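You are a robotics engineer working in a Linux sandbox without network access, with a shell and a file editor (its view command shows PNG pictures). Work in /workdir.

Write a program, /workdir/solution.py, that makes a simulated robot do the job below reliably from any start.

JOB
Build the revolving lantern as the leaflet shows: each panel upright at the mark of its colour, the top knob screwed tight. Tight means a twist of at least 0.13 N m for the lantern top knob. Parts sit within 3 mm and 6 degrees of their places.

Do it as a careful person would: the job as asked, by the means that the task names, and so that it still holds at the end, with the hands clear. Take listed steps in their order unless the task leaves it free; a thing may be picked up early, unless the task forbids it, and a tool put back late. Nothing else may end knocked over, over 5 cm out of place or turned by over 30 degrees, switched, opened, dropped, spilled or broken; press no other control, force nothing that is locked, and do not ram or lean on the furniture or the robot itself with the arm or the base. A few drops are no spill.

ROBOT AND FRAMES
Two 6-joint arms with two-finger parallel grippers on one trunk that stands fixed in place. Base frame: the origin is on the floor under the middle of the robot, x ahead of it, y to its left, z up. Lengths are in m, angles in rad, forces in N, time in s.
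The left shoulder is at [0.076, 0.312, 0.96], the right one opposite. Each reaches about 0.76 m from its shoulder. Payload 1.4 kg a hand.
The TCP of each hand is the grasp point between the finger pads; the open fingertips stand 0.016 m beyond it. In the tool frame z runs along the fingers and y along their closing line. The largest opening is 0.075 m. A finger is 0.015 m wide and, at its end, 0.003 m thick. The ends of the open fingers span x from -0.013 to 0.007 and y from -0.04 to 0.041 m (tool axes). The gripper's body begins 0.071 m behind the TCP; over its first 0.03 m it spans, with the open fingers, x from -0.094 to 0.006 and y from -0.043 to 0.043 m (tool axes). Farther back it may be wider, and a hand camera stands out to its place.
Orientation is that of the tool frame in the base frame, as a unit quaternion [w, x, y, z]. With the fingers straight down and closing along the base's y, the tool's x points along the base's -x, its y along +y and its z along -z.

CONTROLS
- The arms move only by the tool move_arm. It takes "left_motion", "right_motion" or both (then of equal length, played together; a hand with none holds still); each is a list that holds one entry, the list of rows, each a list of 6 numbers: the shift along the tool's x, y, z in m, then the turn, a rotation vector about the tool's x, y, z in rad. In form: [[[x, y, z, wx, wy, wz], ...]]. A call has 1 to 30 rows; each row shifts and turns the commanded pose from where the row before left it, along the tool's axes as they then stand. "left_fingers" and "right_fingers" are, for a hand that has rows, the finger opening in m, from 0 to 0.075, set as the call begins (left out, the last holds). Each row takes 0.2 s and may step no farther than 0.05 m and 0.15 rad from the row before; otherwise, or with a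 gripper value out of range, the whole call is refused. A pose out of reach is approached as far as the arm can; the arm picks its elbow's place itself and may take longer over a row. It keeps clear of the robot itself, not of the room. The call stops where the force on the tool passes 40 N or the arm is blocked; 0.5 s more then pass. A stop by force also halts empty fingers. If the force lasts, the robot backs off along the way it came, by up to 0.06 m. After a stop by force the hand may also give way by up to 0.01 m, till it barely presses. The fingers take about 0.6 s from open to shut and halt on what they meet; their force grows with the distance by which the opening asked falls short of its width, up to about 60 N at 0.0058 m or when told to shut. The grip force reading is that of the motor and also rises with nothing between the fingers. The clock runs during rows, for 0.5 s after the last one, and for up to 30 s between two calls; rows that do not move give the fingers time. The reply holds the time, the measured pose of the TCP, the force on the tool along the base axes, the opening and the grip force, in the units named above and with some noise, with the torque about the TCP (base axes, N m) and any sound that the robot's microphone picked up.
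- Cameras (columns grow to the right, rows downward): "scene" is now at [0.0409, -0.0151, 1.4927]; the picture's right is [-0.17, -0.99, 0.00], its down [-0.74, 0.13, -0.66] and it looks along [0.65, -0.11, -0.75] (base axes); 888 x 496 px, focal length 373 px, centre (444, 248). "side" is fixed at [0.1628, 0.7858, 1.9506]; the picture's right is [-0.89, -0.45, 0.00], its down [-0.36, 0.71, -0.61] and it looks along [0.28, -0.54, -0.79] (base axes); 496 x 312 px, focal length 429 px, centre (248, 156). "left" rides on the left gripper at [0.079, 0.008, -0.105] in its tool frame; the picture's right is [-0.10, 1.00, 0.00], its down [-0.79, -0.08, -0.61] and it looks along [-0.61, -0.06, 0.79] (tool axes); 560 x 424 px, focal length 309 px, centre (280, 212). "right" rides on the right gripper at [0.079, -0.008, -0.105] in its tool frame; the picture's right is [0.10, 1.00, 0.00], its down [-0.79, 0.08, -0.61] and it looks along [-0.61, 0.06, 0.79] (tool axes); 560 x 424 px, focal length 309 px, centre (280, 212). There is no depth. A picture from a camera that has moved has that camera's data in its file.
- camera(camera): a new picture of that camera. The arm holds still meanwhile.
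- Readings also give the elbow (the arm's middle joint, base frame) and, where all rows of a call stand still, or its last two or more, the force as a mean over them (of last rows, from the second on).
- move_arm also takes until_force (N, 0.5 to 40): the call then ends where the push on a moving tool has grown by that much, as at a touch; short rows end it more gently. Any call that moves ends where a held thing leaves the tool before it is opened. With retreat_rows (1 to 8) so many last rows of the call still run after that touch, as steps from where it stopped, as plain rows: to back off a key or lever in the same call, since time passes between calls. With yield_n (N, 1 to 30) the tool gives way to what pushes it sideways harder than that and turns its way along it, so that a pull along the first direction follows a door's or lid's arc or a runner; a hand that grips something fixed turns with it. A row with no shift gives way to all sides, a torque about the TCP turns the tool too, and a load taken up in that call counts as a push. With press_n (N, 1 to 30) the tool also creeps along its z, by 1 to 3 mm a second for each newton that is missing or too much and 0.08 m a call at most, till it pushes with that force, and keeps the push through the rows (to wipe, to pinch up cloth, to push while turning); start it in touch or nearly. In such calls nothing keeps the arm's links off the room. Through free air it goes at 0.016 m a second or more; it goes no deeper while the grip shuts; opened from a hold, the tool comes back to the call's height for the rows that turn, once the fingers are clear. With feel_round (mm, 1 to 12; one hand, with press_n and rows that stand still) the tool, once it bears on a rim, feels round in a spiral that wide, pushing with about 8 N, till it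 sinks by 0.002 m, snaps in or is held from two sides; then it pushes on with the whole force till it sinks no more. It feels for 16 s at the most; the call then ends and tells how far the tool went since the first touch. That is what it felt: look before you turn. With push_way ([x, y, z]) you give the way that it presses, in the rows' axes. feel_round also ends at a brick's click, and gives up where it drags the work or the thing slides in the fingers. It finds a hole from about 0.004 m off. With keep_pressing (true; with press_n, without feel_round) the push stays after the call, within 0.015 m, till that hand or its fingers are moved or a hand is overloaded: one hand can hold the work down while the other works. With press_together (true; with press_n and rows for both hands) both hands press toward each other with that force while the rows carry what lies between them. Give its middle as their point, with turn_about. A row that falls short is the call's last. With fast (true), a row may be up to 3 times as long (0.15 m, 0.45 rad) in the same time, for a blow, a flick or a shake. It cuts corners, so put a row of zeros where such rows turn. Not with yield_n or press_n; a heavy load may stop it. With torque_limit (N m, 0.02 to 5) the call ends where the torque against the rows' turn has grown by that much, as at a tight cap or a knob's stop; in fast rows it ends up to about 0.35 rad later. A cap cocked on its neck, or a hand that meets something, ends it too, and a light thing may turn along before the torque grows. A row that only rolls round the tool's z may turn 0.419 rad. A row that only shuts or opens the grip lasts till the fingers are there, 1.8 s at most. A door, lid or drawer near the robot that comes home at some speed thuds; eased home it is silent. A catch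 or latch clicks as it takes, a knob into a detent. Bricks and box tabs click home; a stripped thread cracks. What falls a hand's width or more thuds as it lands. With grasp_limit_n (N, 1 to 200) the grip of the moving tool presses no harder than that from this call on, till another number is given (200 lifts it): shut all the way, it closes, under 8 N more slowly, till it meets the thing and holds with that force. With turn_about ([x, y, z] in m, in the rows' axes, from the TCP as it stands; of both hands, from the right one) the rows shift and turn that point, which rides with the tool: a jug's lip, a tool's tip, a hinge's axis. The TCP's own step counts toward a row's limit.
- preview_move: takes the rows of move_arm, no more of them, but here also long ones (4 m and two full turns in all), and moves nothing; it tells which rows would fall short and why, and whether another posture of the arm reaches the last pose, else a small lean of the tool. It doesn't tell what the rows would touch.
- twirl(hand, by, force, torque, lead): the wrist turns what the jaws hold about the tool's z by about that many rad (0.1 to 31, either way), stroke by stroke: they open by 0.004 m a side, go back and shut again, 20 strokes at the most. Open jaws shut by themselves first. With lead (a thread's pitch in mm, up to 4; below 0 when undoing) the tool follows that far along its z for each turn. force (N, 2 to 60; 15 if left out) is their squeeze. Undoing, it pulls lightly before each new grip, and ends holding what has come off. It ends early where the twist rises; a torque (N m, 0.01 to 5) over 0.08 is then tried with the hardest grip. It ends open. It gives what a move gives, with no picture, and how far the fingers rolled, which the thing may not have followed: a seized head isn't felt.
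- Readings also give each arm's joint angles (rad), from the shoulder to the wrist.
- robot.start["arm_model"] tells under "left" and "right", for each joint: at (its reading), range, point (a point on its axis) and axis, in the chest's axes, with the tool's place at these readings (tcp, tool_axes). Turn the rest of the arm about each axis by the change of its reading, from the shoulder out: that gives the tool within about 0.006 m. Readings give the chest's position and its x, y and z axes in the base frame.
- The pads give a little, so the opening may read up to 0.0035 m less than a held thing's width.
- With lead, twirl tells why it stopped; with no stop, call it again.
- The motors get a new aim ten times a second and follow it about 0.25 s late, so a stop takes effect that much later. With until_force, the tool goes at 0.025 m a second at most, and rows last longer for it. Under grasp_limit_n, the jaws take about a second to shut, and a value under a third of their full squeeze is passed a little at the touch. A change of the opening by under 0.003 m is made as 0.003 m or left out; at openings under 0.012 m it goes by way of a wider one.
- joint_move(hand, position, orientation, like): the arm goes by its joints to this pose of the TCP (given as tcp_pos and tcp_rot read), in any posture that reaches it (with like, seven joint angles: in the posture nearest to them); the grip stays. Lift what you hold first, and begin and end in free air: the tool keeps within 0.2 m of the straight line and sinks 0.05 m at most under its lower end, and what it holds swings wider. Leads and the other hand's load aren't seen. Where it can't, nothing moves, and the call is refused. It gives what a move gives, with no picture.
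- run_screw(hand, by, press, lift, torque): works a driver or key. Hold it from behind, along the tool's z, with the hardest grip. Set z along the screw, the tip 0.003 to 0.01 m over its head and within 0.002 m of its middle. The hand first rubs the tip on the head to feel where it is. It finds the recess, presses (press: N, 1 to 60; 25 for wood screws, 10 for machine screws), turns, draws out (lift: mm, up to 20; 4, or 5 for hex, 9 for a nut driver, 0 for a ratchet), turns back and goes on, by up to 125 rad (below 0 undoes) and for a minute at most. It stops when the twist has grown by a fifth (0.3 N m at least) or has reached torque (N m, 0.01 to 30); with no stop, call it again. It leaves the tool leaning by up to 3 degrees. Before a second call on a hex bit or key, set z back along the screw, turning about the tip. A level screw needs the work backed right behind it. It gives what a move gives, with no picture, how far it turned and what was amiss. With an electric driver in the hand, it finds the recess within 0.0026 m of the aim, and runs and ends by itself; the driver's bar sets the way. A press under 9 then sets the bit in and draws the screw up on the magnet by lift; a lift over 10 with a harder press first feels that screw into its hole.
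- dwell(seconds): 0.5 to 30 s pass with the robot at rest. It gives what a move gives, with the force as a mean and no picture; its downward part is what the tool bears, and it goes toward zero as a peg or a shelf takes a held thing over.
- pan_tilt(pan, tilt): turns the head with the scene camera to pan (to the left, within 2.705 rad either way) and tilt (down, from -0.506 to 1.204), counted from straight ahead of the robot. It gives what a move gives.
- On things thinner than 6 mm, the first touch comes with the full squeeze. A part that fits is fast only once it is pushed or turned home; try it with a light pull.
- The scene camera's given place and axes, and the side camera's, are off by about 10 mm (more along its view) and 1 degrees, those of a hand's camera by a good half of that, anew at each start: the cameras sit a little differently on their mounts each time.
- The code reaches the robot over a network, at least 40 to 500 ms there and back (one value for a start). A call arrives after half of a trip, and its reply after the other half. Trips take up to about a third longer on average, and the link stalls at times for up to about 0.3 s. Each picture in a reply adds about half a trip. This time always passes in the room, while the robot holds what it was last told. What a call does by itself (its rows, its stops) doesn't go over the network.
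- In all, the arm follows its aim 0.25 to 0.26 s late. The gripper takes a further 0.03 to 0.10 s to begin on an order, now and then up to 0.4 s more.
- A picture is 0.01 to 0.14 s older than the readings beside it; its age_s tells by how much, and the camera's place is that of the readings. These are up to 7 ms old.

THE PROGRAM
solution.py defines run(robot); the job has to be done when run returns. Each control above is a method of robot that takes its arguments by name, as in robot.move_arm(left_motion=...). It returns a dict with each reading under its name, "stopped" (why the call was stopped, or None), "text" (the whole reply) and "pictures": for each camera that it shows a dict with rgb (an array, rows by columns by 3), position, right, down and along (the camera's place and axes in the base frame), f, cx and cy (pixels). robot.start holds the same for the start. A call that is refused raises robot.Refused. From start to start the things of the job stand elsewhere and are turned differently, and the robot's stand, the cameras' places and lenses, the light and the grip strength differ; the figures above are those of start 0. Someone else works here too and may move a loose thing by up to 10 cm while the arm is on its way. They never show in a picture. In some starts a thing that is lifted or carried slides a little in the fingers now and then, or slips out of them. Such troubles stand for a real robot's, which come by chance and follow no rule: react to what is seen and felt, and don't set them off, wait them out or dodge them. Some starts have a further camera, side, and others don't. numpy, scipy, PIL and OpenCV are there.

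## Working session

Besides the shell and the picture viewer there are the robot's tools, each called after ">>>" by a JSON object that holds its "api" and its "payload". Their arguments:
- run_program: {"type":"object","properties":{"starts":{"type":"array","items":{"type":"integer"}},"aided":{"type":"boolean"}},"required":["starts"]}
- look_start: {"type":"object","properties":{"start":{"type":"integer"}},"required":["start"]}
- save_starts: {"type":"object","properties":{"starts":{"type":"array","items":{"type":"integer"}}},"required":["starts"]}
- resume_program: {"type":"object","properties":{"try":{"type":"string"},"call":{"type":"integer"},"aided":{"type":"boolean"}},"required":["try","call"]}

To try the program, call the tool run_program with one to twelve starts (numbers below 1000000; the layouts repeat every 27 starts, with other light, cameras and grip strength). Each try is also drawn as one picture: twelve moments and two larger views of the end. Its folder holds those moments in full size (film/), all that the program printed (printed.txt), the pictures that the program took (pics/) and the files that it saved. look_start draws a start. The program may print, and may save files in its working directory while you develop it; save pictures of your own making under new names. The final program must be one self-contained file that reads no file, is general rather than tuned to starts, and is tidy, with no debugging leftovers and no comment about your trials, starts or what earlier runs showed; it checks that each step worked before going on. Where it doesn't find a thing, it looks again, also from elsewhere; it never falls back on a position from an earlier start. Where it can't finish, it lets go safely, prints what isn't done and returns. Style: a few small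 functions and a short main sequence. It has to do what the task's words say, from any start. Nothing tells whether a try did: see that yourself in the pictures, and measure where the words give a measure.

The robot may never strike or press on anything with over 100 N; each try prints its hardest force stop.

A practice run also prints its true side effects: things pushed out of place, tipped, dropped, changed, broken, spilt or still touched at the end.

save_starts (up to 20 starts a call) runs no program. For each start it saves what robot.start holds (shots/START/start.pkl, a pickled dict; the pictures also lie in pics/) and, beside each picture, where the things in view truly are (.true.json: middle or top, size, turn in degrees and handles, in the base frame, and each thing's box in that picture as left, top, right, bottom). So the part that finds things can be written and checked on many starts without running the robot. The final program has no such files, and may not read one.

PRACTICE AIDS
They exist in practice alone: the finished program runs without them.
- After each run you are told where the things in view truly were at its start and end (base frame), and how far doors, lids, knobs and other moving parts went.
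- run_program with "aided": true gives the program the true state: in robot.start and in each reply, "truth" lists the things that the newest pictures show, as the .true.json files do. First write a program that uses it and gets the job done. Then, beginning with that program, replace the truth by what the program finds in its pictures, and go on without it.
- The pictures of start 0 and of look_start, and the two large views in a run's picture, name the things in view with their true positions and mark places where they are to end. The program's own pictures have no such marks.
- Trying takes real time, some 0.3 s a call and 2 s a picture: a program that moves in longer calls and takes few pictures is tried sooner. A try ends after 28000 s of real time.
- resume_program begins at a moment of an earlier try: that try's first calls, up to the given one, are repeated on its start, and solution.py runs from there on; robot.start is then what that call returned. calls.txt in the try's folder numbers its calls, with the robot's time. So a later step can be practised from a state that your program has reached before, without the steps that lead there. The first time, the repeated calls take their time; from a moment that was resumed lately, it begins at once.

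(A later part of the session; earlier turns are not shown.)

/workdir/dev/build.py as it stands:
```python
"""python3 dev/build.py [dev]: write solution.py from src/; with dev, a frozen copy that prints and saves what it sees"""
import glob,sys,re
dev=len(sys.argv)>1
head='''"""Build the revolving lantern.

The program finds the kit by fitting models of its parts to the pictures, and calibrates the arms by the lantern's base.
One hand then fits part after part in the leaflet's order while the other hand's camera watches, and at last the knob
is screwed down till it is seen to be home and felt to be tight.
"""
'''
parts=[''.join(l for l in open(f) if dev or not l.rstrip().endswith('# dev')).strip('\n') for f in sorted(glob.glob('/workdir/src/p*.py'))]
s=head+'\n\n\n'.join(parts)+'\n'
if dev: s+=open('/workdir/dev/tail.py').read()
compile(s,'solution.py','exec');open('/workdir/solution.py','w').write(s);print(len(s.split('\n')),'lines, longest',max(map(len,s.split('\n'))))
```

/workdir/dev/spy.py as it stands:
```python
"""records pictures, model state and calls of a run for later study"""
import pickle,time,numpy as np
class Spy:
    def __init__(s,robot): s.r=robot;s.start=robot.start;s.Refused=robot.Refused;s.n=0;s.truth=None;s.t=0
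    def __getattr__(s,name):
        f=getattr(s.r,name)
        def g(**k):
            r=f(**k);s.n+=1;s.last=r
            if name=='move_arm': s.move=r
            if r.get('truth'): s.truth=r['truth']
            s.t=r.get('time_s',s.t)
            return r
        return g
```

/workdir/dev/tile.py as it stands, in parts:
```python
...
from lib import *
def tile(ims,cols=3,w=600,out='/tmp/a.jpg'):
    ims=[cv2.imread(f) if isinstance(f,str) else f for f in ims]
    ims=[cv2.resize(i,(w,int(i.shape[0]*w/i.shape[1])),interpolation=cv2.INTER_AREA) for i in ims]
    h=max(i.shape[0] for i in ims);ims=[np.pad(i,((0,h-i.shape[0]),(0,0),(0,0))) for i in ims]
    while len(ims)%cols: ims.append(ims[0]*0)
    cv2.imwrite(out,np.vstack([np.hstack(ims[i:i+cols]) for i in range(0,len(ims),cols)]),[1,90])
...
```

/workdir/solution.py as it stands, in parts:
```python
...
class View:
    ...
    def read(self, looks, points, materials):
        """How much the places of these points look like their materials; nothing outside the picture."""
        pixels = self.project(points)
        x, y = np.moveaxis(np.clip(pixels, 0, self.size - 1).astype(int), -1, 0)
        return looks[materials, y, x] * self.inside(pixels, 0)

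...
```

```bash
cd /workdir; python3 dev/build.py; grep -n "debug(\|truth(\|show(\|# dev" solution.py; grep -n "print(" solution.py; awk 'length>125' solution.py | wc -l; python3 - <<'E'
import ast,builtins,symtable
src=open('/workdir/solution.py').read()
top=symtable.symtable(src,'s','exec')
g={s.get_name() for s in top.get_symbols() if s.is_assigned() or s.is_imported() or s.is_namespace()}
used=set()
def walk(t):
    for s in t.get_symbols():
        if s.is_referenced() and (s.is_global() or t is top):
            used.add(s.get_name())
            if s.get_name() not in g and not hasattr(builtins,s.get_name()): print('undefined',t.get_name(),s.get_name())
        if t.get_type()=='function' and s.is_local() and not s.is_referenced() and not s.is_parameter() and s.get_name()!='_' and not any(s.get_name() in c.get_identifiers() for c in t.get_children()): print('unused local',t.get_name(),s.get_name())
    for c in t.get_children(): walk(c)
walk(top);print('unused globals',g-used)
E
cp solution.py old/solution_037.py; rm -rf old/src_j; cp -r src old/src_j
```

```text
2084 lines, longest 129
2061:            print(f"Trying again: {trouble}.")
2083:    print(f"Not done: {', '.join(undone)}." if undone else "The lantern is built and its knob is tight.")
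2
unused local lathe angles
unused local __init__ most
unused local base_shape k
unused local post_shape rail
unused local overlaps R
unused local overlaps centre
unused local overlaps scale
unused local genexpr name
unused local obstacles own
unused local tell_panels others
unused local options cost
unused local clear_of_all carried
unused local rests far
unused local roomy grip
unused local better_poses turns
unused globals {'panel_shape', 'finger_shape', 'run'}
```

```bash
cd /workdir; grep -n "panel_shape\|finger_shape" solution.py; awk 'length>125' solution.py; python3 --version
```

```text
301:def panel_shape(colour):
306:def finger_shape(side):
337:    **{colour: panel_shape(colour) for colour in [*MARKS, "other"]},
339:FINGERS = {side: finger_shape(side) for side in (1, -1)}
    return np.concatenate([shift, Rotation.from_matrix(D[..., :3, :3].reshape(-1, 3, 3)).as_rotvec().reshape(shift.shape)], -1)
        cost -= 2 * unhidden(eyes + foot[:3, 3], apply(foot, corners[corners[:, 2] < 3 * MM]), cell.apart_from(self.part) + hand)
Python 3.13.15
```

>>> {"api": "run_program", "payload": {"starts": [124,56,60,79]}}

```text
start 124: the program ran to its end; ended at 2068 s after 1115 calls; force stops 0; side effects: none; picture: runs/037_start124/film.png
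truly, at the start (base frame, m): lantern base middle [0.529, 0.052, 0.83], turned -74.0 degrees; battery tea light middle [0.572, 0.196, 0.755], turned -124.0 degrees; paper fish drum middle [0.709, 0.135, 0.774], turned 46.0 degrees; grooved post middle [0.452, 0.368, 0.824], turned -82.0 degrees; grooved post middle [0.459, 0.32, 0.824], turned -82.0 degrees; grooved post middle [0.466, 0.273, 0.824], turned -82.0 degrees; grooved post middle [0.473, 0.225, 0.824], turned -82.0 degrees; carp panel middle [0.581, -0.209, 0.805], turned -74.0 degrees; moon panel middle [0.437, -0.251, 0.805], turned -74.0 degrees; lotus panel middle [0.53, -0.224, 0.805], turned -74.0 degrees; boat panel middle [0.485, -0.237, 0.805], turned -74.0 degrees; lantern roof middle [0.698, 0.498, 0.752], turned 63.0 degrees; lantern top knob middle [0.738, -0.189, 0.753], turned 117.0 degrees; post block middle [0.462, 0.296, 0.752], turned -82.0 degrees; slotted block middle [0.508, -0.23, 0.753], turned -74.0 degrees
truly, at the end (base frame, m): lantern base middle [0.43, -0.063, 0.83], turned -98.0 degrees; battery tea light middle [0.405, -0.059, 0.773], turned -162.0 degrees; paper fish drum middle [0.43, -0.063, 0.836], turned 49.0 degrees; grooved post middle [0.367, -0.11, 0.824], turned 172.0 degrees; grooved post middle [0.382, 0.001, 0.824], turned 172.0 degrees; grooved post middle [0.493, -0.015, 0.824], turned -98.0 degrees; grooved post middle [0.477, -0.126, 0.824], turned 171.0 degrees; carp panel middle [0.375, -0.055, 0.823], turned 82.0 degrees; moon panel middle [0.422, -0.118, 0.823], turned -8.0 degrees; lotus panel middle [0.485, -0.071, 0.823], turned 82.0 degrees; boat panel middle [0.437, -0.007, 0.823], turned -8.0 degrees; lantern roof middle [0.43, -0.063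, 0.896], turned -8.0 degrees; lantern top knob middle [0.43, -0.063, 0.924], turned -145.0 degrees; post block middle [0.462, 0.296, 0.752], turned -82.0 degrees
Trying again: the post 3 does not go in.
The lantern is built and its knob is tight.

start 56: the program ran to its end; ended at 1715 s after 772 calls; force stops 0; side effects: none; picture: runs/037_start56/film.png
truly, at the start (base frame, m): lantern base middle [0.463, 0.077, 0.83], turned 158.0 degrees; battery tea light middle [0.577, 0.283, 0.755], turned 51.0 degrees; paper fish drum middle [0.627, -0.025, 0.774], turned 79.0 degrees; grooved post middle [0.406, 0.494, 0.824], turned -97.0 degrees; grooved post middle [0.4, 0.446, 0.824], turned -97.0 degrees; grooved post middle [0.395, 0.399, 0.824], turned -97.0 degrees; grooved post middle [0.389, 0.351, 0.824], turned -97.0 degrees; carp panel middle [0.568, -0.255, 0.805], turned -93.0 degrees; moon panel middle [0.419, -0.248, 0.805], turned -93.0 degrees; lotus panel middle [0.515, -0.253, 0.805], turned -93.0 degrees; boat panel middle [0.469, -0.25, 0.805], turned -93.0 degrees; lantern roof middle [0.695, 0.456, 0.752], turned 177.0 degrees; lantern top knob middle [0.528, -0.071, 0.753], turned -159.0 degrees; post block middle [0.398, 0.422, 0.752], turned -97.0 degrees; slotted block middle [0.492, -0.251, 0.753], turned -93.0 degrees
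truly, at the end (base frame, m): lantern base middle [0.387, -0.068, 0.83], turned 177.0 degrees; battery tea light middle [0.388, -0.043, 0.773], turned -149.0 degrees; paper fish drum middle [0.388, -0.069, 0.836], turned 104.0 degrees; grooved post middle [0.334, -0.009, 0.824], turned 87.0 degrees; grooved post middle [0.446, -0.016, 0.824], turned 177.0 degrees; grooved post middle [0.44, -0.127, 0.824], turned 87.0 degrees; grooved post middle [0.329, -0.121, 0.824], turned 177.0 degrees; carp panel middle [0.39, -0.012, 0.823], turned 177.0 degrees; moon panel middle [0.332, -0.065, 0.823], turned -93.0 degrees; lotus panel middle [0.385, -0.123, 0.823], turned 177.0 degrees; boat panel middle [0.444, -0.072, 0.823], turned -93.0 degrees; lantern roof middle [0.388, -0.068, 0.896], turned 87.0 degrees; lantern top knob middle [0.387, -0.068, 0.924], turned -174.0 degrees; post block middle [0.397, 0.422, 0.752], turned -97.0 degrees
The lantern is built and its knob is tight.

start 60: the program ran to its end; ended at 1848 s after 831 calls; force stops 0; side effects: none; picture: runs/037_start60/film.png
truly, at the start (base frame, m): lantern base middle [0.452, 0.004, 0.83], turned -174.0 degrees; battery tea light middle [0.587, 0.103, 0.755], turned -19.0 degrees; paper fish drum middle [0.673, 0.029, 0.774], turned -174.0 degrees; grooved post middle [0.458, 0.324, 0.824], turned -76.0 degrees; grooved post middle [0.469, 0.278, 0.824], turned -76.0 degrees; grooved post middle [0.481, 0.231, 0.824], turned -76.0 degrees; grooved post middle [0.492, 0.185, 0.824], turned -76.0 degrees; carp panel middle [0.536, -0.265, 0.805], turned -76.0 degrees; moon panel middle [0.391, -0.302, 0.805], turned -76.0 degrees; lotus panel middle [0.484, -0.278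, 0.805], turned -76.0 degrees; boat panel middle [0.439, -0.289, 0.805], turned -76.0 degrees; lantern roof middle [0.666, 0.269, 0.752], turned -37.0 degrees; lantern top knob middle [0.623, -0.134, 0.753], turned -141.0 degrees; slotted block middle [0.461, -0.284, 0.753], turned -76.0 degrees; post block middle [0.475, 0.255, 0.752], turned -76.0 degrees
truly, at the end (base frame, m): lantern base middle [0.381, -0.095, 0.83], turned 171.0 degrees; battery tea light middle [0.385, -0.07, 0.773], turned -76.0 degrees; paper fish drum middle [0.381, -0.096, 0.836], turned -148.0 degrees; grooved post middle [0.334, -0.031, 0.824], turned 171.0 degrees; grooved post middle [0.445, -0.049, 0.824], turned -99.0 degrees; grooved post middle [0.428, -0.159, 0.824], turned -99.0 degrees; grooved post middle [0.317, -0.142, 0.824], turned 171.0 degrees; carp panel middle [0.389, -0.04, 0.823], turned -9.0 degrees; moon panel middle [0.326, -0.087, 0.823], turned 82.0 degrees; lotus panel middle [0.373, -0.15, 0.823], turned -9.0 degrees; boat panel middle [0.436, -0.104, 0.823], turned 82.0 degrees; lantern roof middle [0.382, -0.096, 0.896], turned -99.0 degrees; lantern top knob middle [0.381, -0.095, 0.924], turned -167.0 degrees; slotted block middle [0.462, -0.284, 0.753], turned -76.0 degrees
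Trying again: a post leans.
Trying again: a post leans.
The lantern is built and its knob is tight.

start 79: the program ran to its end; ended at 1984 s after 947 calls; force stops 0; side effects: none; picture: runs/037_start79/film.png
truly, at the start (base frame, m): lantern base middle [0.482, 0.002, 0.83], turned -131.0 degrees; battery tea light middle [0.646, 0.166, 0.755], turned -179.0 degrees; paper fish drum middle [0.43, -0.172, 0.774], turned -165.0 degrees; grooved post middle [0.403, 0.372, 0.824], turned -89.0 degrees; grooved post middle [0.404, 0.324, 0.824], turned -89.0 degrees; grooved post middle [0.406, 0.276, 0.824], turned -89.0 degrees; grooved post middle [0.407, 0.228, 0.824], turned -89.0 degrees; carp panel middle [0.558, -0.321, 0.805], turned -87.0 degrees; moon panel middle [0.408, -0.328, 0.805], turned -87.0 degrees; lotus panel middle [0.504, -0.324, 0.805], turned -87.0 degrees; boat panel middle [0.458, -0.326, 0.805], turned -87.0 degrees; lantern roof middle [0.64, 0.312, 0.752], turned -66.0 degrees; lantern top knob middle [0.64, -0.203, 0.753], turned -138.0 degrees; post block middle [0.405, 0.3, 0.752], turned -89.0 degrees; slotted block middle [0.481, -0.325, 0.753], turned -87.0 degrees
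truly, at the end (base frame, m): lantern base middle [0.381, 0.091, 0.83], turned -96.0 degrees; battery tea light middle [0.356, 0.093, 0.773], turned -96.0 degrees; paper fish drum middle [0.382, 0.091, 0.836], turned -57.0 degrees; grooved post middle [0.319, 0.042, 0.824], turned -96.0 degrees; grooved post middle [0.332, 0.153, 0.824], turned -97.0 degrees; grooved post middle [0.443, 0.14, 0.824], turned -97.0 degrees; grooved post middle [0.431, 0.029, 0.824], turned -97.0 degrees; carp panel middle [0.558, -0.321, 0.805], turned -87.0 degrees; moon panel middle [0.375, 0.036, 0.823], turned -7.0 degrees; lotus panel middle [0.437, 0.084, 0.823], turned 83.0 degrees; boat panel middle [0.453, -0.327, 0.805], turned -87.0 degrees; lantern roof middle [0.64, 0.312, 0.752], turned -66.0 degrees; lantern top knob middle [0.358, -0.501, 0.756], turned -96.0 degrees; post block middle [0.405, 0.3, 0.752], turned -89.0 degrees; slotted block middle [0.481, -0.325, 0.753], turned -87.0 degrees
Trying again: the left arm stopped: out of reach.
Trying again: a post leans.
Trying again: a post leans.
Trying again: the blue sticks.
Trying again: a post leans.
Trying again: the blue sticks.
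Trying again: a post leans.
Trying again: a post leans.
Trying again: a post leans.
Trying again: a post leans.
Not done: fitting blue, fitting red, fitting roof, fitting knob, tightening the knob.
```

```bash
cd /workdir; d=runs/037_start79; cat $d/printed.txt; wc -l $d/calls.txt; ls $d/pics | grep png | tail -90 | tr '\n' ' '
```

```text
Trying again: the left arm stopped: out of reach.
Trying again: a post leans.
Trying again: a post leans.
Trying again: the blue sticks.
Trying again: a post leans.
Trying again: the blue sticks.
Trying again: a post leans.
Trying again: a post leans.
Trying again: a post leans.
Trying again: a post leans.
Not done: fitting blue, fitting red, fitting roof, fitting knob, tightening the knob.
947 runs/037_start79/calls.txt
599_left.png 609_right.png 610_left.png 625_right.png 626_left.png 645_right.png 646_left.png 653_scene.png 655_left.png 658_right.png 659_left.png 662_right.png 663_left.png 674_right.png 675_left.png 681_right.png 682_left.png 694_right.png 695_left.png 700_scene.png 702_left.png 711_left.png 714_right.png 715_left.png 717_right.png 718_left.png 721_right.png 722_left.png 732_right.png 733_left.png 744_right.png 745_left.png 757_right.png 758_left.png 765_scene.png 767_left.png 770_right.png 771_left.png 774_right.png 775_left.png 784_right.png 785_left.png 792_right.png 793_left.png 803_right.png 804_left.png 810_scene.png 812_left.png 821_left.png 824_right.png 825_left.png 828_right.png 829_left.png 832_right.png 833_left.png 839_right.png 840_left.png 849_right.png 850_left.png 869_right.png 870_left.png 875_scene.png 877_left.png 886_left.png 889_right.png 890_left.png 893_right.png 894_left.png 897_right.png 898_left.png 905_right.png 906_left.png 916_right.png 917_left.png 933_right.png 934_left.png 939_scene.png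 941_left.png 951_left.png 954_right.png 955_left.png 957_right.png 958_left.png 965_right.png 966_left.png 973_right.png 974_left.png 984_right.png 985_left.png 998_right.png 
```

View /workdir/runs/037_start79/film.png

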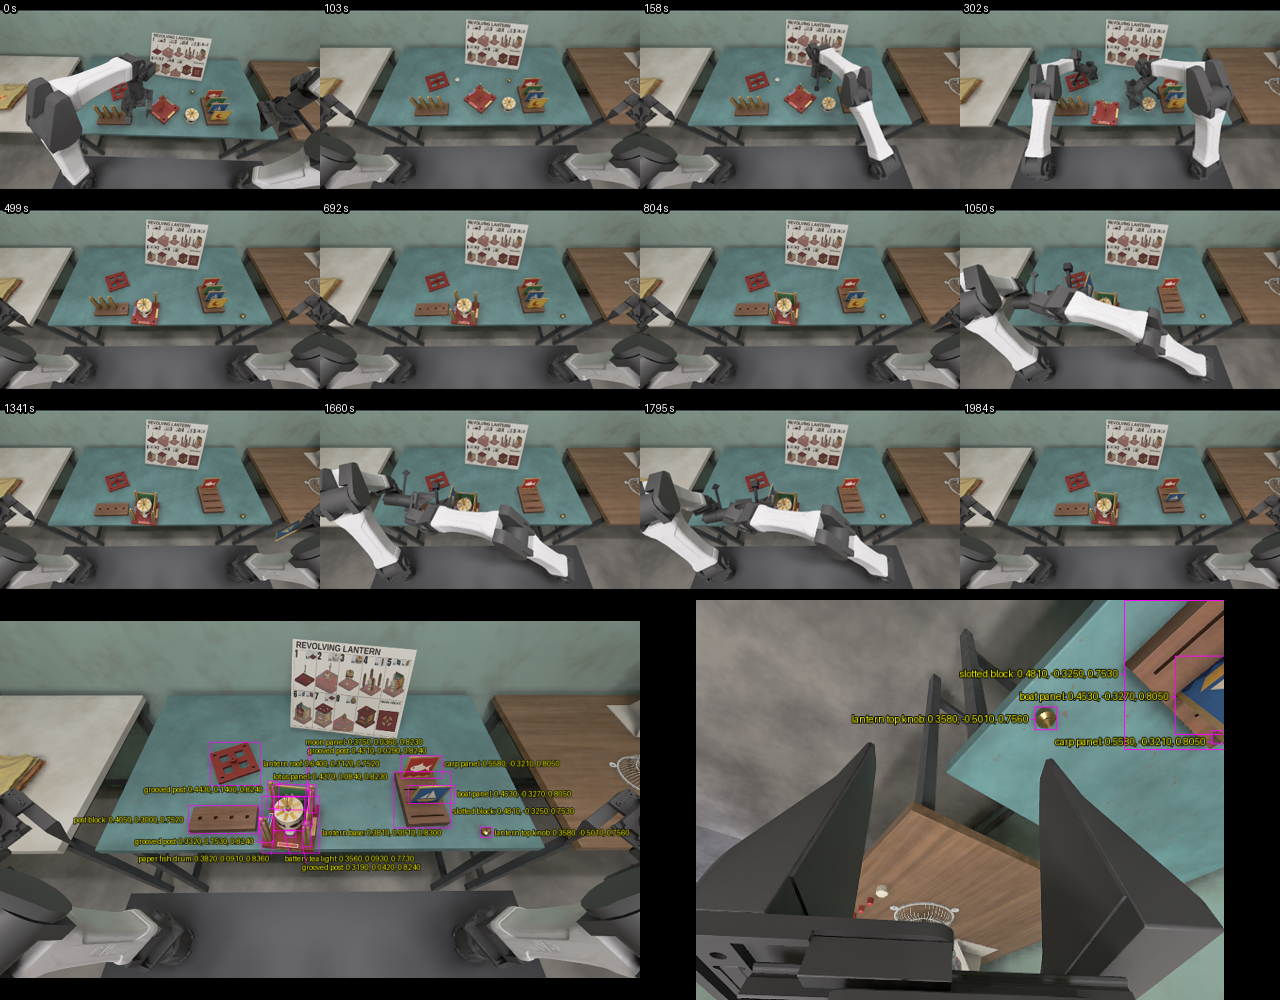

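```bash
cd /workdir; d=runs/037_start79; ls $d/pics | grep png | sort -n | awk '{printf "%s ",$0}' | sed 's/.png//g'; cat > dev/pics.py <<'E'
"""python3 dev/pics.py RUNDIR cols width name name ... -> /tmp/a.jpg"""
import sys,cv2,numpy as np,glob
d,cols,w=sys.argv[1],int(sys.argv[2]),int(sys.argv[3])
ims=[]
for n in sys.argv[4:]:
    crop=None
    if ':' in n: n,c=n.split(':');crop=list(map(int,c.split(',')))
    f=glob.glob(f'{d}/pics/{n}_*.png')[0];im=cv2.imread(f)
    if crop: im=im[crop[1]:crop[3],crop[0]:crop[2]]
    h=int(w*424/560);im=cv2.resize(im,(w,h),interpolation=cv2.INTER_CUBIC)
    cv2.putText(im,f.split('/')[-1][:-4],(4,16),0,0.55,(0,255,255),2);ims.append(im)
while len(ims)%cols: ims.append(ims[0]*0)
cv2.imwrite('/tmp/a.jpg',np.vstack([np.hstack(ims[i:i+cols]) for i in range(0,len(ims),cols)]),[1,88])
E
```

```text
000_left 000_right 000_scene 000_side 005_scene 008_left 010_left 014_left 018_left 022_left 028_right 030_right 033_right 036_right 040_right 043_scene 044_scene 047_left 051_right 055_left 059_right 063_left 067_right 069_scene 070_scene 072_right 091_right 094_right 110_right 114_left 133_left 136_left 147_right 150_left 151_right 154_left 155_right 168_scene 169_scene 171_right 178_left 181_right 182_left 185_right 186_left 188_right 189_left 191_right 192_left 195_right 196_left 205_right 206_left 215_right 216_left 220_scene 222_left 229_left 231_right 234_left 235_right 238_left 239_right 248_left 249_right 253_scene 255_left 262_left 264_right 266_left 267_right 271_left 272_right 274_left 275_right 286_left 287_right 291_scene 293_left 301_left 303_right 305_left 306_right 310_left 311_right 314_left 315_right 324_left 325_right 329_scene 331_left 338_left 340_right 342_left 343_right 347_left 348_right 361_left 362_right 366_scene 368_right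 375_right 377_left 380_right 381_left 384_right 385_left 394_right 395_left 407_right 408_left 430_right 431_left 435_scene 437_right 444_right 446_left 448_right 449_left 453_scene 455_left 463_left 465_right 466_left 469_right 470_left 482_right 483_left 493_right 494_left 511_right 512_left 516_scene 518_right 526_right 528_left 530_right 531_left 534_right 535_left 543_right 544_left 554_right 555_left 566_right 567_left 573_scene 575_left 583_left 586_right 587_left 590_right 591_left 593_right 594_left 598_right 599_left 609_right 610_left 625_right 626_left 645_right 646_left 653_scene 655_left 658_right 659_left 662_right 663_left 674_right 675_left 681_right 682_left 694_right 695_left 700_scene 702_left 711_left 714_right 715_left 717_right 718_left 721_right 722_left 732_right 733_left 744_right 745_left 757_right 758_left 765_scene 767_left 770_right 771_left 774_right 775_left 784_right 785_left 792_right 793_left 803_right 804_left 810_scene 812_left 821_left 824_right 825_left 828_right 829_left 832_right 833_left 839_right 840_left 849_right 850_left 869_right 870_left 875_scene 877_left 886_left 889_right 890_left 893_right 894_left 897_right 898_left 905_right 906_left 916_right 917_left 933_right 934_left 939_scene 941_left 951_left 954_right 955_left 957_right 958_left 965_right 966_left 973_right 974_left 984_right 985_left 998_right 1001_right 
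```

```bash
cd /workdir; cat src/p5_arm.py
```

```text
# ---------------------------------------------------------------- an arm

# Joints: swing, shoulder, elbow, wrist pitch, wrist swing, roll.
LOWEST = np.array([-2.2, -1.2, 0.42, -1.535, -1.535, -2.059])
HIGHEST = np.array([2.2, 2.05, 2.7, 1.535, 1.535, 2.059])
MOST_TRIM = np.repeat([0.015, 0.03], 3)
FOREARM, CRANK = np.hypot(0.245, 0.06), np.arctan2(0.06, 0.245)


def chain(root, q):
    """The frames of the upper arm, the forearm, the wrist and the tool at these joint angles."""
    swing, shoulder, elbow, pitch, side, roll = np.moveaxis(q, -1, 0)
    upper = frame(rz(swing), root) @ frame(ry(shoulder), (0.02, 0, 0))
    fore = upper @ frame(ry(elbow - CRANK), (0, 0, 0.264))
    wrist = fore @ frame(ry(pitch + CRANK), (0, 0, FOREARM))
    return upper, fore, wrist, wrist @ frame(rx(-side) @ rz(roll), (0, 0, 0.074)) @ frame(p=(0.044, 0, 0.1663))


def joints(root, T):
    """The joint angles for these poses of the tool. Out of reach, the elbow is straight."""
    centre = apply(T, np.array([-0.044, 0, -0.1663])) - root
    swing = heading(centre)
    R = rz(-swing) @ T[..., :3, :3]
    pitch = np.arctan2(R[..., 0, 2], R[..., 2, 2]) % (2 * np.pi)
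    out, high = norm(centre[..., :2]) - 0.02 - 0.074 * np.sin(pitch), centre[..., 2] - 0.074 * np.cos(pitch)
    bend = np.arccos(np.clip((out ** 2 + high ** 2 - 0.264 ** 2 - FOREARM ** 2) / (2 * 0.264 * FOREARM), -1, 1))
    shoulder = np.arctan2(out, high) - np.arctan2(FOREARM * np.sin(bend), 0.264 + FOREARM * np.cos(bend))
    return np.stack([swing, shoulder, bend + CRANK, pitch - shoulder - bend - CRANK,
                     np.arcsin(np.clip(R[..., 1, 2], -1, 1)), np.arctan2(R[..., 1, 0], R[..., 1, 1])], -1)


def rows_through(start, poses, step):
    """The rows that lead the commanded pose from start through the poses in straight lines."""
    rows = []
    for pose in poses:
        d = gap(start, pose)
        count = int(max(norm(d[:3]) / step, norm(d[3:]) / min(4 * step, 0.14))) + 1
        rows += [[*map(float, turn(-d[3:] * i / count) @ d[:3] / count), *map(float, d[3:] / count)]
                 for i in range(count)]
        start = pose
    return rows


class Arm:
    """One arm. Its poses are true ones: the readings are put right by the joints' offsets and the root's true place."""

    def __init__(self, robot, name):
        self.robot, self.name = robot, name
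        self.root = self.read_root = np.array([0.06, 0.3 * SIDE[name], 0.96])
        self.offsets, self.trim = np.zeros(6), np.zeros(6)
        self.parking = np.array([SIDE[name], -0.15, 1.75, 1.42, 0, 0])
        self.hand = Body("hand", palm_shape(SIDE[name]))
        self.fingers = [Body("finger", FINGERS[side], parent=self.hand) for side in (1, -1)]
        self.knuckles = [Body("knuckle", KNUCKLE, parent=self.hand) for _ in (1, -1)]
        self.links = [Body("link", shape) for shape in LINKS]
        self.held, self.held_width, self.random = None, 0, np.random.default_rng(0)
        self.note(robot.start)
        self.aim = self.reading
        self.mount = inverse(self.reading) @ camera_pose(robot.start["pictures"][name])

    @property
    def pose(self):
        return self.hand.pose

    def bodies(self):
        return self.hand.family() + self.links

    def note(self, reply):
        """Take in the readings of a reply."""
        swing, shoulder, _, elbow, pitch, side, roll = reply[f"{self.name}_joint angles"]
        s = SIDE[self.name]
        T = chain(self.root, np.array([-s * swing, shoulder, elbow, pitch, s * (side - np.pi / 2), -s * roll]))[-1]
        self.width, self.twist = reply[f"{self.name}_gripper_width"], reply[f"{self.name}_ft_torque"][2]
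        self.stand_at(frame(T[:3, :3], reply[f"{self.name}_tcp_pos"]))

    def stand_at(self, reading):
        self.reading, self.q = reading, joints(self.read_root, reading) + self.offsets
        for body, T in zip(self.links + [self.hand], chain(self.root, self.q)):
            body.pose = T
        self.spread_fingers(self.width)

    def reading_at(self, T):
        """What the arm reads when the tool is truly at these poses."""
        return chain(self.read_root, joints(self.root, T) - self.offsets)[-1]

    def spread_fingers(self, width):
        for finger, knuckle, side in zip(self.fingers, self.knuckles, (1, -1)):
            finger.local = frame(p=(0, side * width / 2, 0))
            knuckle.local = frame(p=(0, side * (width / 2 + 0.012), 0))

    def leeway(self, T):
        """How far the joints are from their limits at these poses; below zero is out of reach."""
        q = joints(self.root, T) - self.offsets
        return np.minimum(q - LOWEST, HIGHEST - q).min(-1)

    def clearance(self, q, obstacles, limit, slack=0.0, loaded=True):
        """How near the arm, with its load or without, comes to the obstacles, the table and the trunk, per row of angles.

        The fingers count as so much farther off as slack tells.
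        """
        frames, nearest = chain(self.root, q), np.full(len(q), limit)
        riders = self.hand.family() if loaded else [self.hand, *self.fingers, *self.knuckles]
        riders = [(body, frames[-1] @ inverse(self.pose) @ body.pose) for body in riders]
        for body, T in riders + list(zip(self.links[1:], frames[1:])):
            corners, shape, bonus = apply(T, body.shape.corners), body.shape, slack * (body in self.fingers)
            trunk = np.maximum(corners[..., 0] - 0.14, corners[..., 2] - 0.9)
            nearest = np.minimum(nearest, np.minimum(corners[..., 2] - TABLE, trunk).min(1) + bonus)
            reach = norm(shape.corners - shape.middle).max() + limit
            near = np.isfinite(obstacles.query(apply(T, shape.middle), distance_upper_bound=reach)[0]) & (nearest > 0)
            if near.any():
                distance = obstacles.query(apply(T[near], shape.skin), distance_upper_bound=limit)[0].min(1)
                nearest[near] = np.minimum(nearest[near], distance + bonus)
        return nearest

    def skin_at(self, T):
        """Points on the arm and what it holds, if the tool were at this pose."""
        now = self.reading
        self.stand_at(self.reading_at(T))
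        points = skin(self.bodies())
        self.stand_at(now)
        return points

    def between(self, a, b, step):
        """Joint angles from a to b, so close that no part of the hand goes much over step from one to the next."""
        ends = chain(self.root, np.array([a, b]))[-1]
        d = gap(*ends)
        return np.linspace(a, b, int(max(norm(d[:3]), 0.2 * norm(d[3:]), 0.15 * np.abs(b - a).max()) / step) + 2)

    def route(self, goal, obstacles, margin):
        """A short chain of joint angles from here to the goal pose that keeps clear of the obstacles, or None."""
        ends, random = np.array([self.q, joints(self.root, goal)]), self.random
        room = self.clearance(ends, obstacles, margin)
        spread = random.uniform(0.05, 0.5, (300, 1)) * [0.6, 1, 1, 1, 0.5, 0.7]
        nodes = ends[0] + random.uniform(-0.3, 1.3, (300, 1)).clip(0, 1) * (ends[1] - ends[0])
        nodes += spread * (random.normal(size=(300, 6)) - [0, 0.8, 0, 0, 0, 0])
        nodes = nodes[(np.minimum(nodes - LOWEST, HIGHEST - nodes) > 0.07).all(1)]

        def free(a, b):
            q = self.between(a, b, 0.012)
            places = chain(self.root, np.vstack([ends, q]))[-1][:, :3, 3]
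            allowed = (room - 0.2 * np.abs(room) + 0.15 * norm(places[2:, None] - places[:2])).min(1)
            return (self.clearance(q, obstacles, margin) >= np.minimum(allowed, margin * 0.99)).all()

        if free(*ends):
            return list(ends)
        nodes = np.vstack([ends, nodes[self.clearance(nodes, obstacles, margin) >= margin][:90]])
        cost, checked = norm((nodes[:, None] - nodes) * [4, 4, 3, 2, 2, 1]) + 0.3, set()
        for _ in range(400):
            length, before = dijkstra(cost, indices=1, return_predecessors=True)
            if not np.isfinite(length[0]):
                break
            path = [0]
            while path[-1] != 1:
                path.append(before[path[-1]])
            for i, j in zip(path, path[1:]):
                if (i, j) not in checked and not free(nodes[i], nodes[j]):
                    cost[i, j] = cost[j, i] = 0
                    break
                checked.add((i, j))
            else:
                return list(nodes[path])
        return None

    def follow(self, poses, step=0.03, fingers=None, rest=0, **options):
        """Lead the tool through the poses. Raises Trouble if it is stopped or loses what it holds."""
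        aims = self.reading_at(np.array(poses))
        aims = frame(turn(self.trim[3:]) @ aims[:, :3, :3], aims[:, :3, 3] + self.trim[:3])
        rows = rows_through(self.aim, aims, step) + [[0.0] * 6] * rest
        if fingers is not None:
            options[f"{self.name}_fingers"] = float(np.clip(fingers, 0, 0.075))
        for start in range(0, len(rows), 30):
            reply = self.robot.move_arm(**{f"{self.name}_motion": [rows[start:start + 30]]}, **options)
            self.note(reply)
            lost = self.held and (self.width < self.held_width / 2 or "left the tool" in reply["text"])
            if lost or reply["stopped"] or "short" in reply["text"]:
                print([line for line in reply["text"].split("\n") if "short" in line or "stop" in line])  # dev
                self.aim, self.trim = self.reading, np.zeros(6)
                if lost:
                    raise Lost(self.give(), "has slipped out of the fingers")
                raise Stopped(f"the {self.name} arm stopped: {reply['stopped'] or 'out of reach'}")
        self.aim = aims[-1]

    def pass_through(self, route, **options):
        """Follow a chain of joint angles, at first as much higher as the arm sags."""
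        q = np.vstack([self.between(a, b, 0.04)[1:] for a, b in zip(route, route[1:])])
        sag = np.linspace(np.clip(self.aim[2, 3] - self.reading[2, 3], 0, 0.025), 0, len(q) + 1)[1:]
        self.trim = np.zeros(6)
        self.follow(shifted(chain(self.root, q)[-1], np.outer(sag, UP)), 0.045, **options)

    def line(self, T, step=0.015, **options):
        """Go to the pose in a straight line."""
        self.follow([T], step, **options)

    def rise(self, by):
        """Go straight up or down by so much, making up for what the arm sags."""
        T = shifted(self.pose, by * UP)
        for _ in range(3):
            self.line(T, 0.008)
            miss = T[:3, 3] - self.pose[:3, 3]
            if miss[2] * np.sign(by) < 3 * MM:
                return
            self.trim[:3] += 0.8 * miss

    def settle(self, T, within=1 * MM, way=-UP, tries=4):
        """Ease up to the pose along this way, and again, making up for what the soft joints lag, till it is near."""
        for n in range(tries):
            self.follow([shifted(T, -0.009 * way), T], 0.004)
            lever = self.held.pose[:3, 3] - self.pose[:3, 3] if self.held else np.zeros(3)
            miss = np.r_[T[:3, 3] - self.pose[:3, 3], self.pose[:3, :3] @ gap(self.pose, T)[3:]]
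            tip = miss[:3] + np.cross(miss[3:], lever)
            near = norm(tip * [1, 1, 0.6]) < within
            self.trim = np.clip(self.trim + miss * (0.3 if near else 0.9 / (1 + 0.5 * n)), -MOST_TRIM, MOST_TRIM)
            if near:
                return

    def set_fingers(self, width, force=200):
        reply = self.robot.move_arm(**{f"{self.name}_motion": [[[0.0] * 6]],
                                       f"{self.name}_fingers": float(np.clip(width, 0, 0.075))}, grasp_limit_n=force)
        self.note(reply)

    def take(self, part):
        part.attach(self.hand)
        self.held, self.held_width = part, self.width

    def give(self, parent=None):
        """Note that what was held is held no more."""
        part, self.held = self.held, None
        if part:
            part.attach(parent)
        return part
```

```bash
cd /workdir; d=runs/037_start79; python3 dev/pics.py $d 4 480 590 591 593 594 598 599 609 610 625 626 645 646 658 659 662 663; cp /tmp/a.jpg /tmp/b.jpg; python3 dev/pics.py $d 4 480 714 715 717 718 721 722 732 733 744 745 757 758 784 785 803 804
```

```text
(no output)
```

View /tmp/b.jpg

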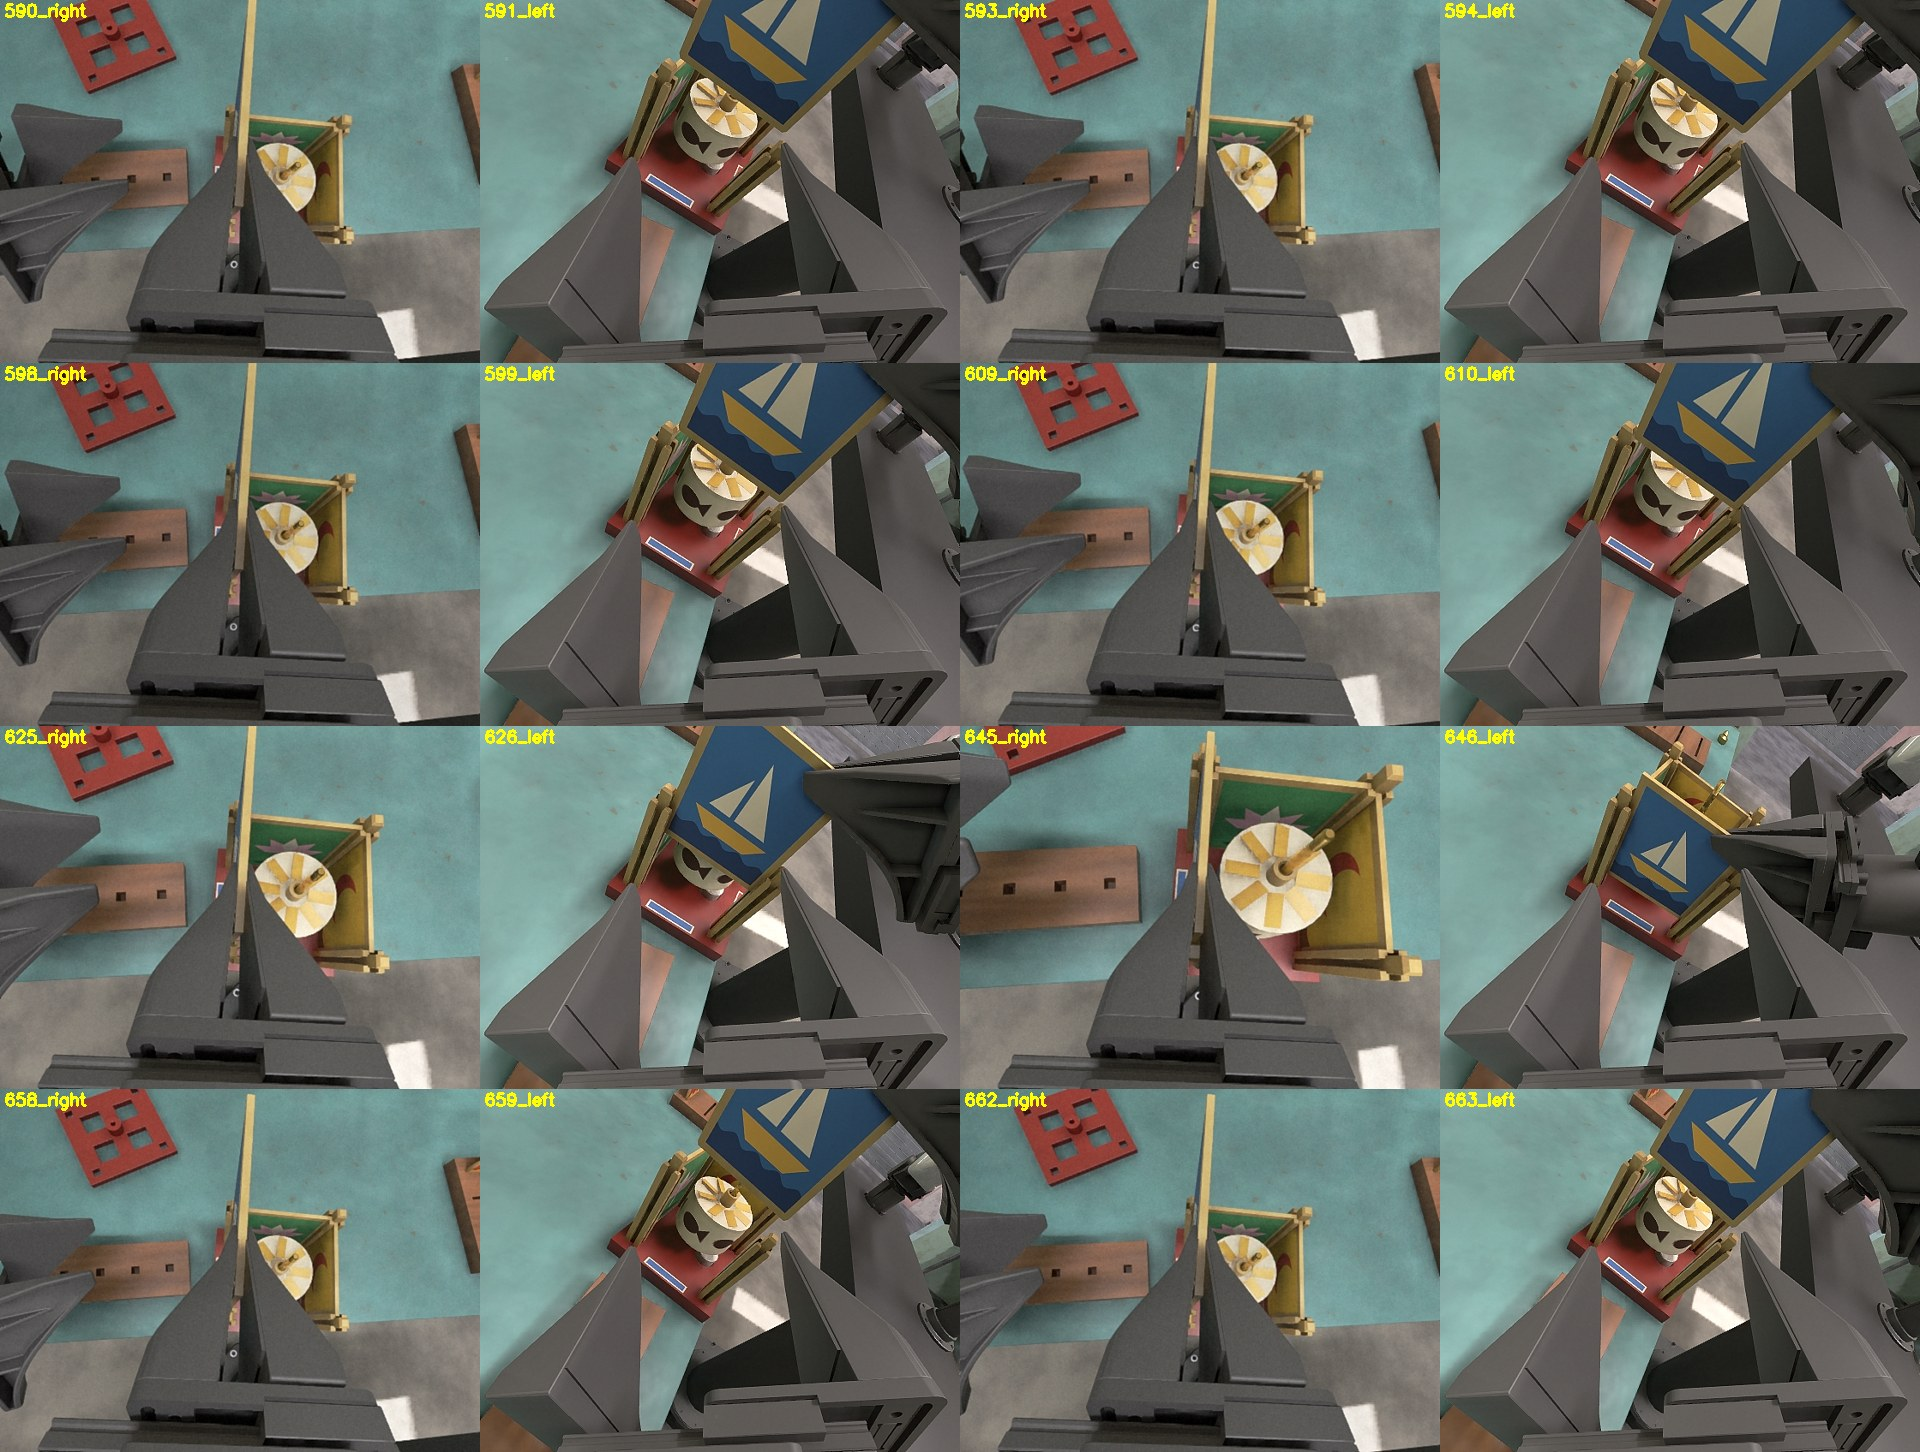

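```bash
cd /workdir; d=runs/037_start79; python3 dev/pics.py $d 3 640 646:130,20,480,285 695:130,20,480,285 758:130,20,480,285 804:130,20,480,285 870:130,20,480,285 934:130,20,480,285 645:200,0,560,272 757:200,0,560,272 869:200,0,560,272; sed -n 520,600p $d/calls.txt | awk '{printf "%s:%s:%s ",$1,$2,substr($4,1,1)}'
```

```text
520:1037.3:c 521:1037.6:c 522:1050.1:m 523:1055.7:m 524:1062.5:m 525:1066.3:m 526:1066.4:c 527:1071.0:m 528:1071.1:c 529:1072.7:m 530:1074.7:m 531:1076.3:m 532:1079.2:m 533:1080.3:m 534:1081.7:m 535:1087.4:m 536:1087.6:c 537:1095.0:m 538:1096.5:m 539:1096.6:c 540:1096.9:c 541:1106.5:m 542:1108.6:m 543:1108.7:c 544:1109.0:c 545:1117.2:m 546:1117.4:c 547:1117.7:c 548:1125.8:m 549:1127.3:m 550:1127.4:c 551:1127.7:c 552:1136.4:m 553:1138.2:m 554:1139.9:m 555:1141.7:m 556:1143.5:m 557:1144.6:m 558:1145.4:m 559:1146.3:m 560:1147.9:m 561:1148.0:c 562:1148.4:c 563:1157.1:m 564:1159.0:m 565:1160.8:m 566:1162.6:m 567:1163.7:m 568:1165.7:m 569:1167.5:m 570:1169.5:m 571:1171.3:m 572:1172.3:m 573:1173.2:m 574:1174.0:m 575:1175.0:m 576:1176.3:m 577:1176.4:c 578:1176.7:c 579:1183.8:m 580:1186.0:m 581:1187.1:m 582:1189.3:m 583:1190.2:m 584:1192.4:m 585:1193.4:m 586:1194.5:m 587:1196.7:m 588:1197.9:m 589:1200.2:m 590:1201.3:m 591:1203.5:m 592:1204.5:m 593:1206.8:m 594:1207.6:m 595:1209.9:m 596:1210.0:c 597:1210.3:c 598:1217.3:m 599:1219.6:m 600:1223.6:m 
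```

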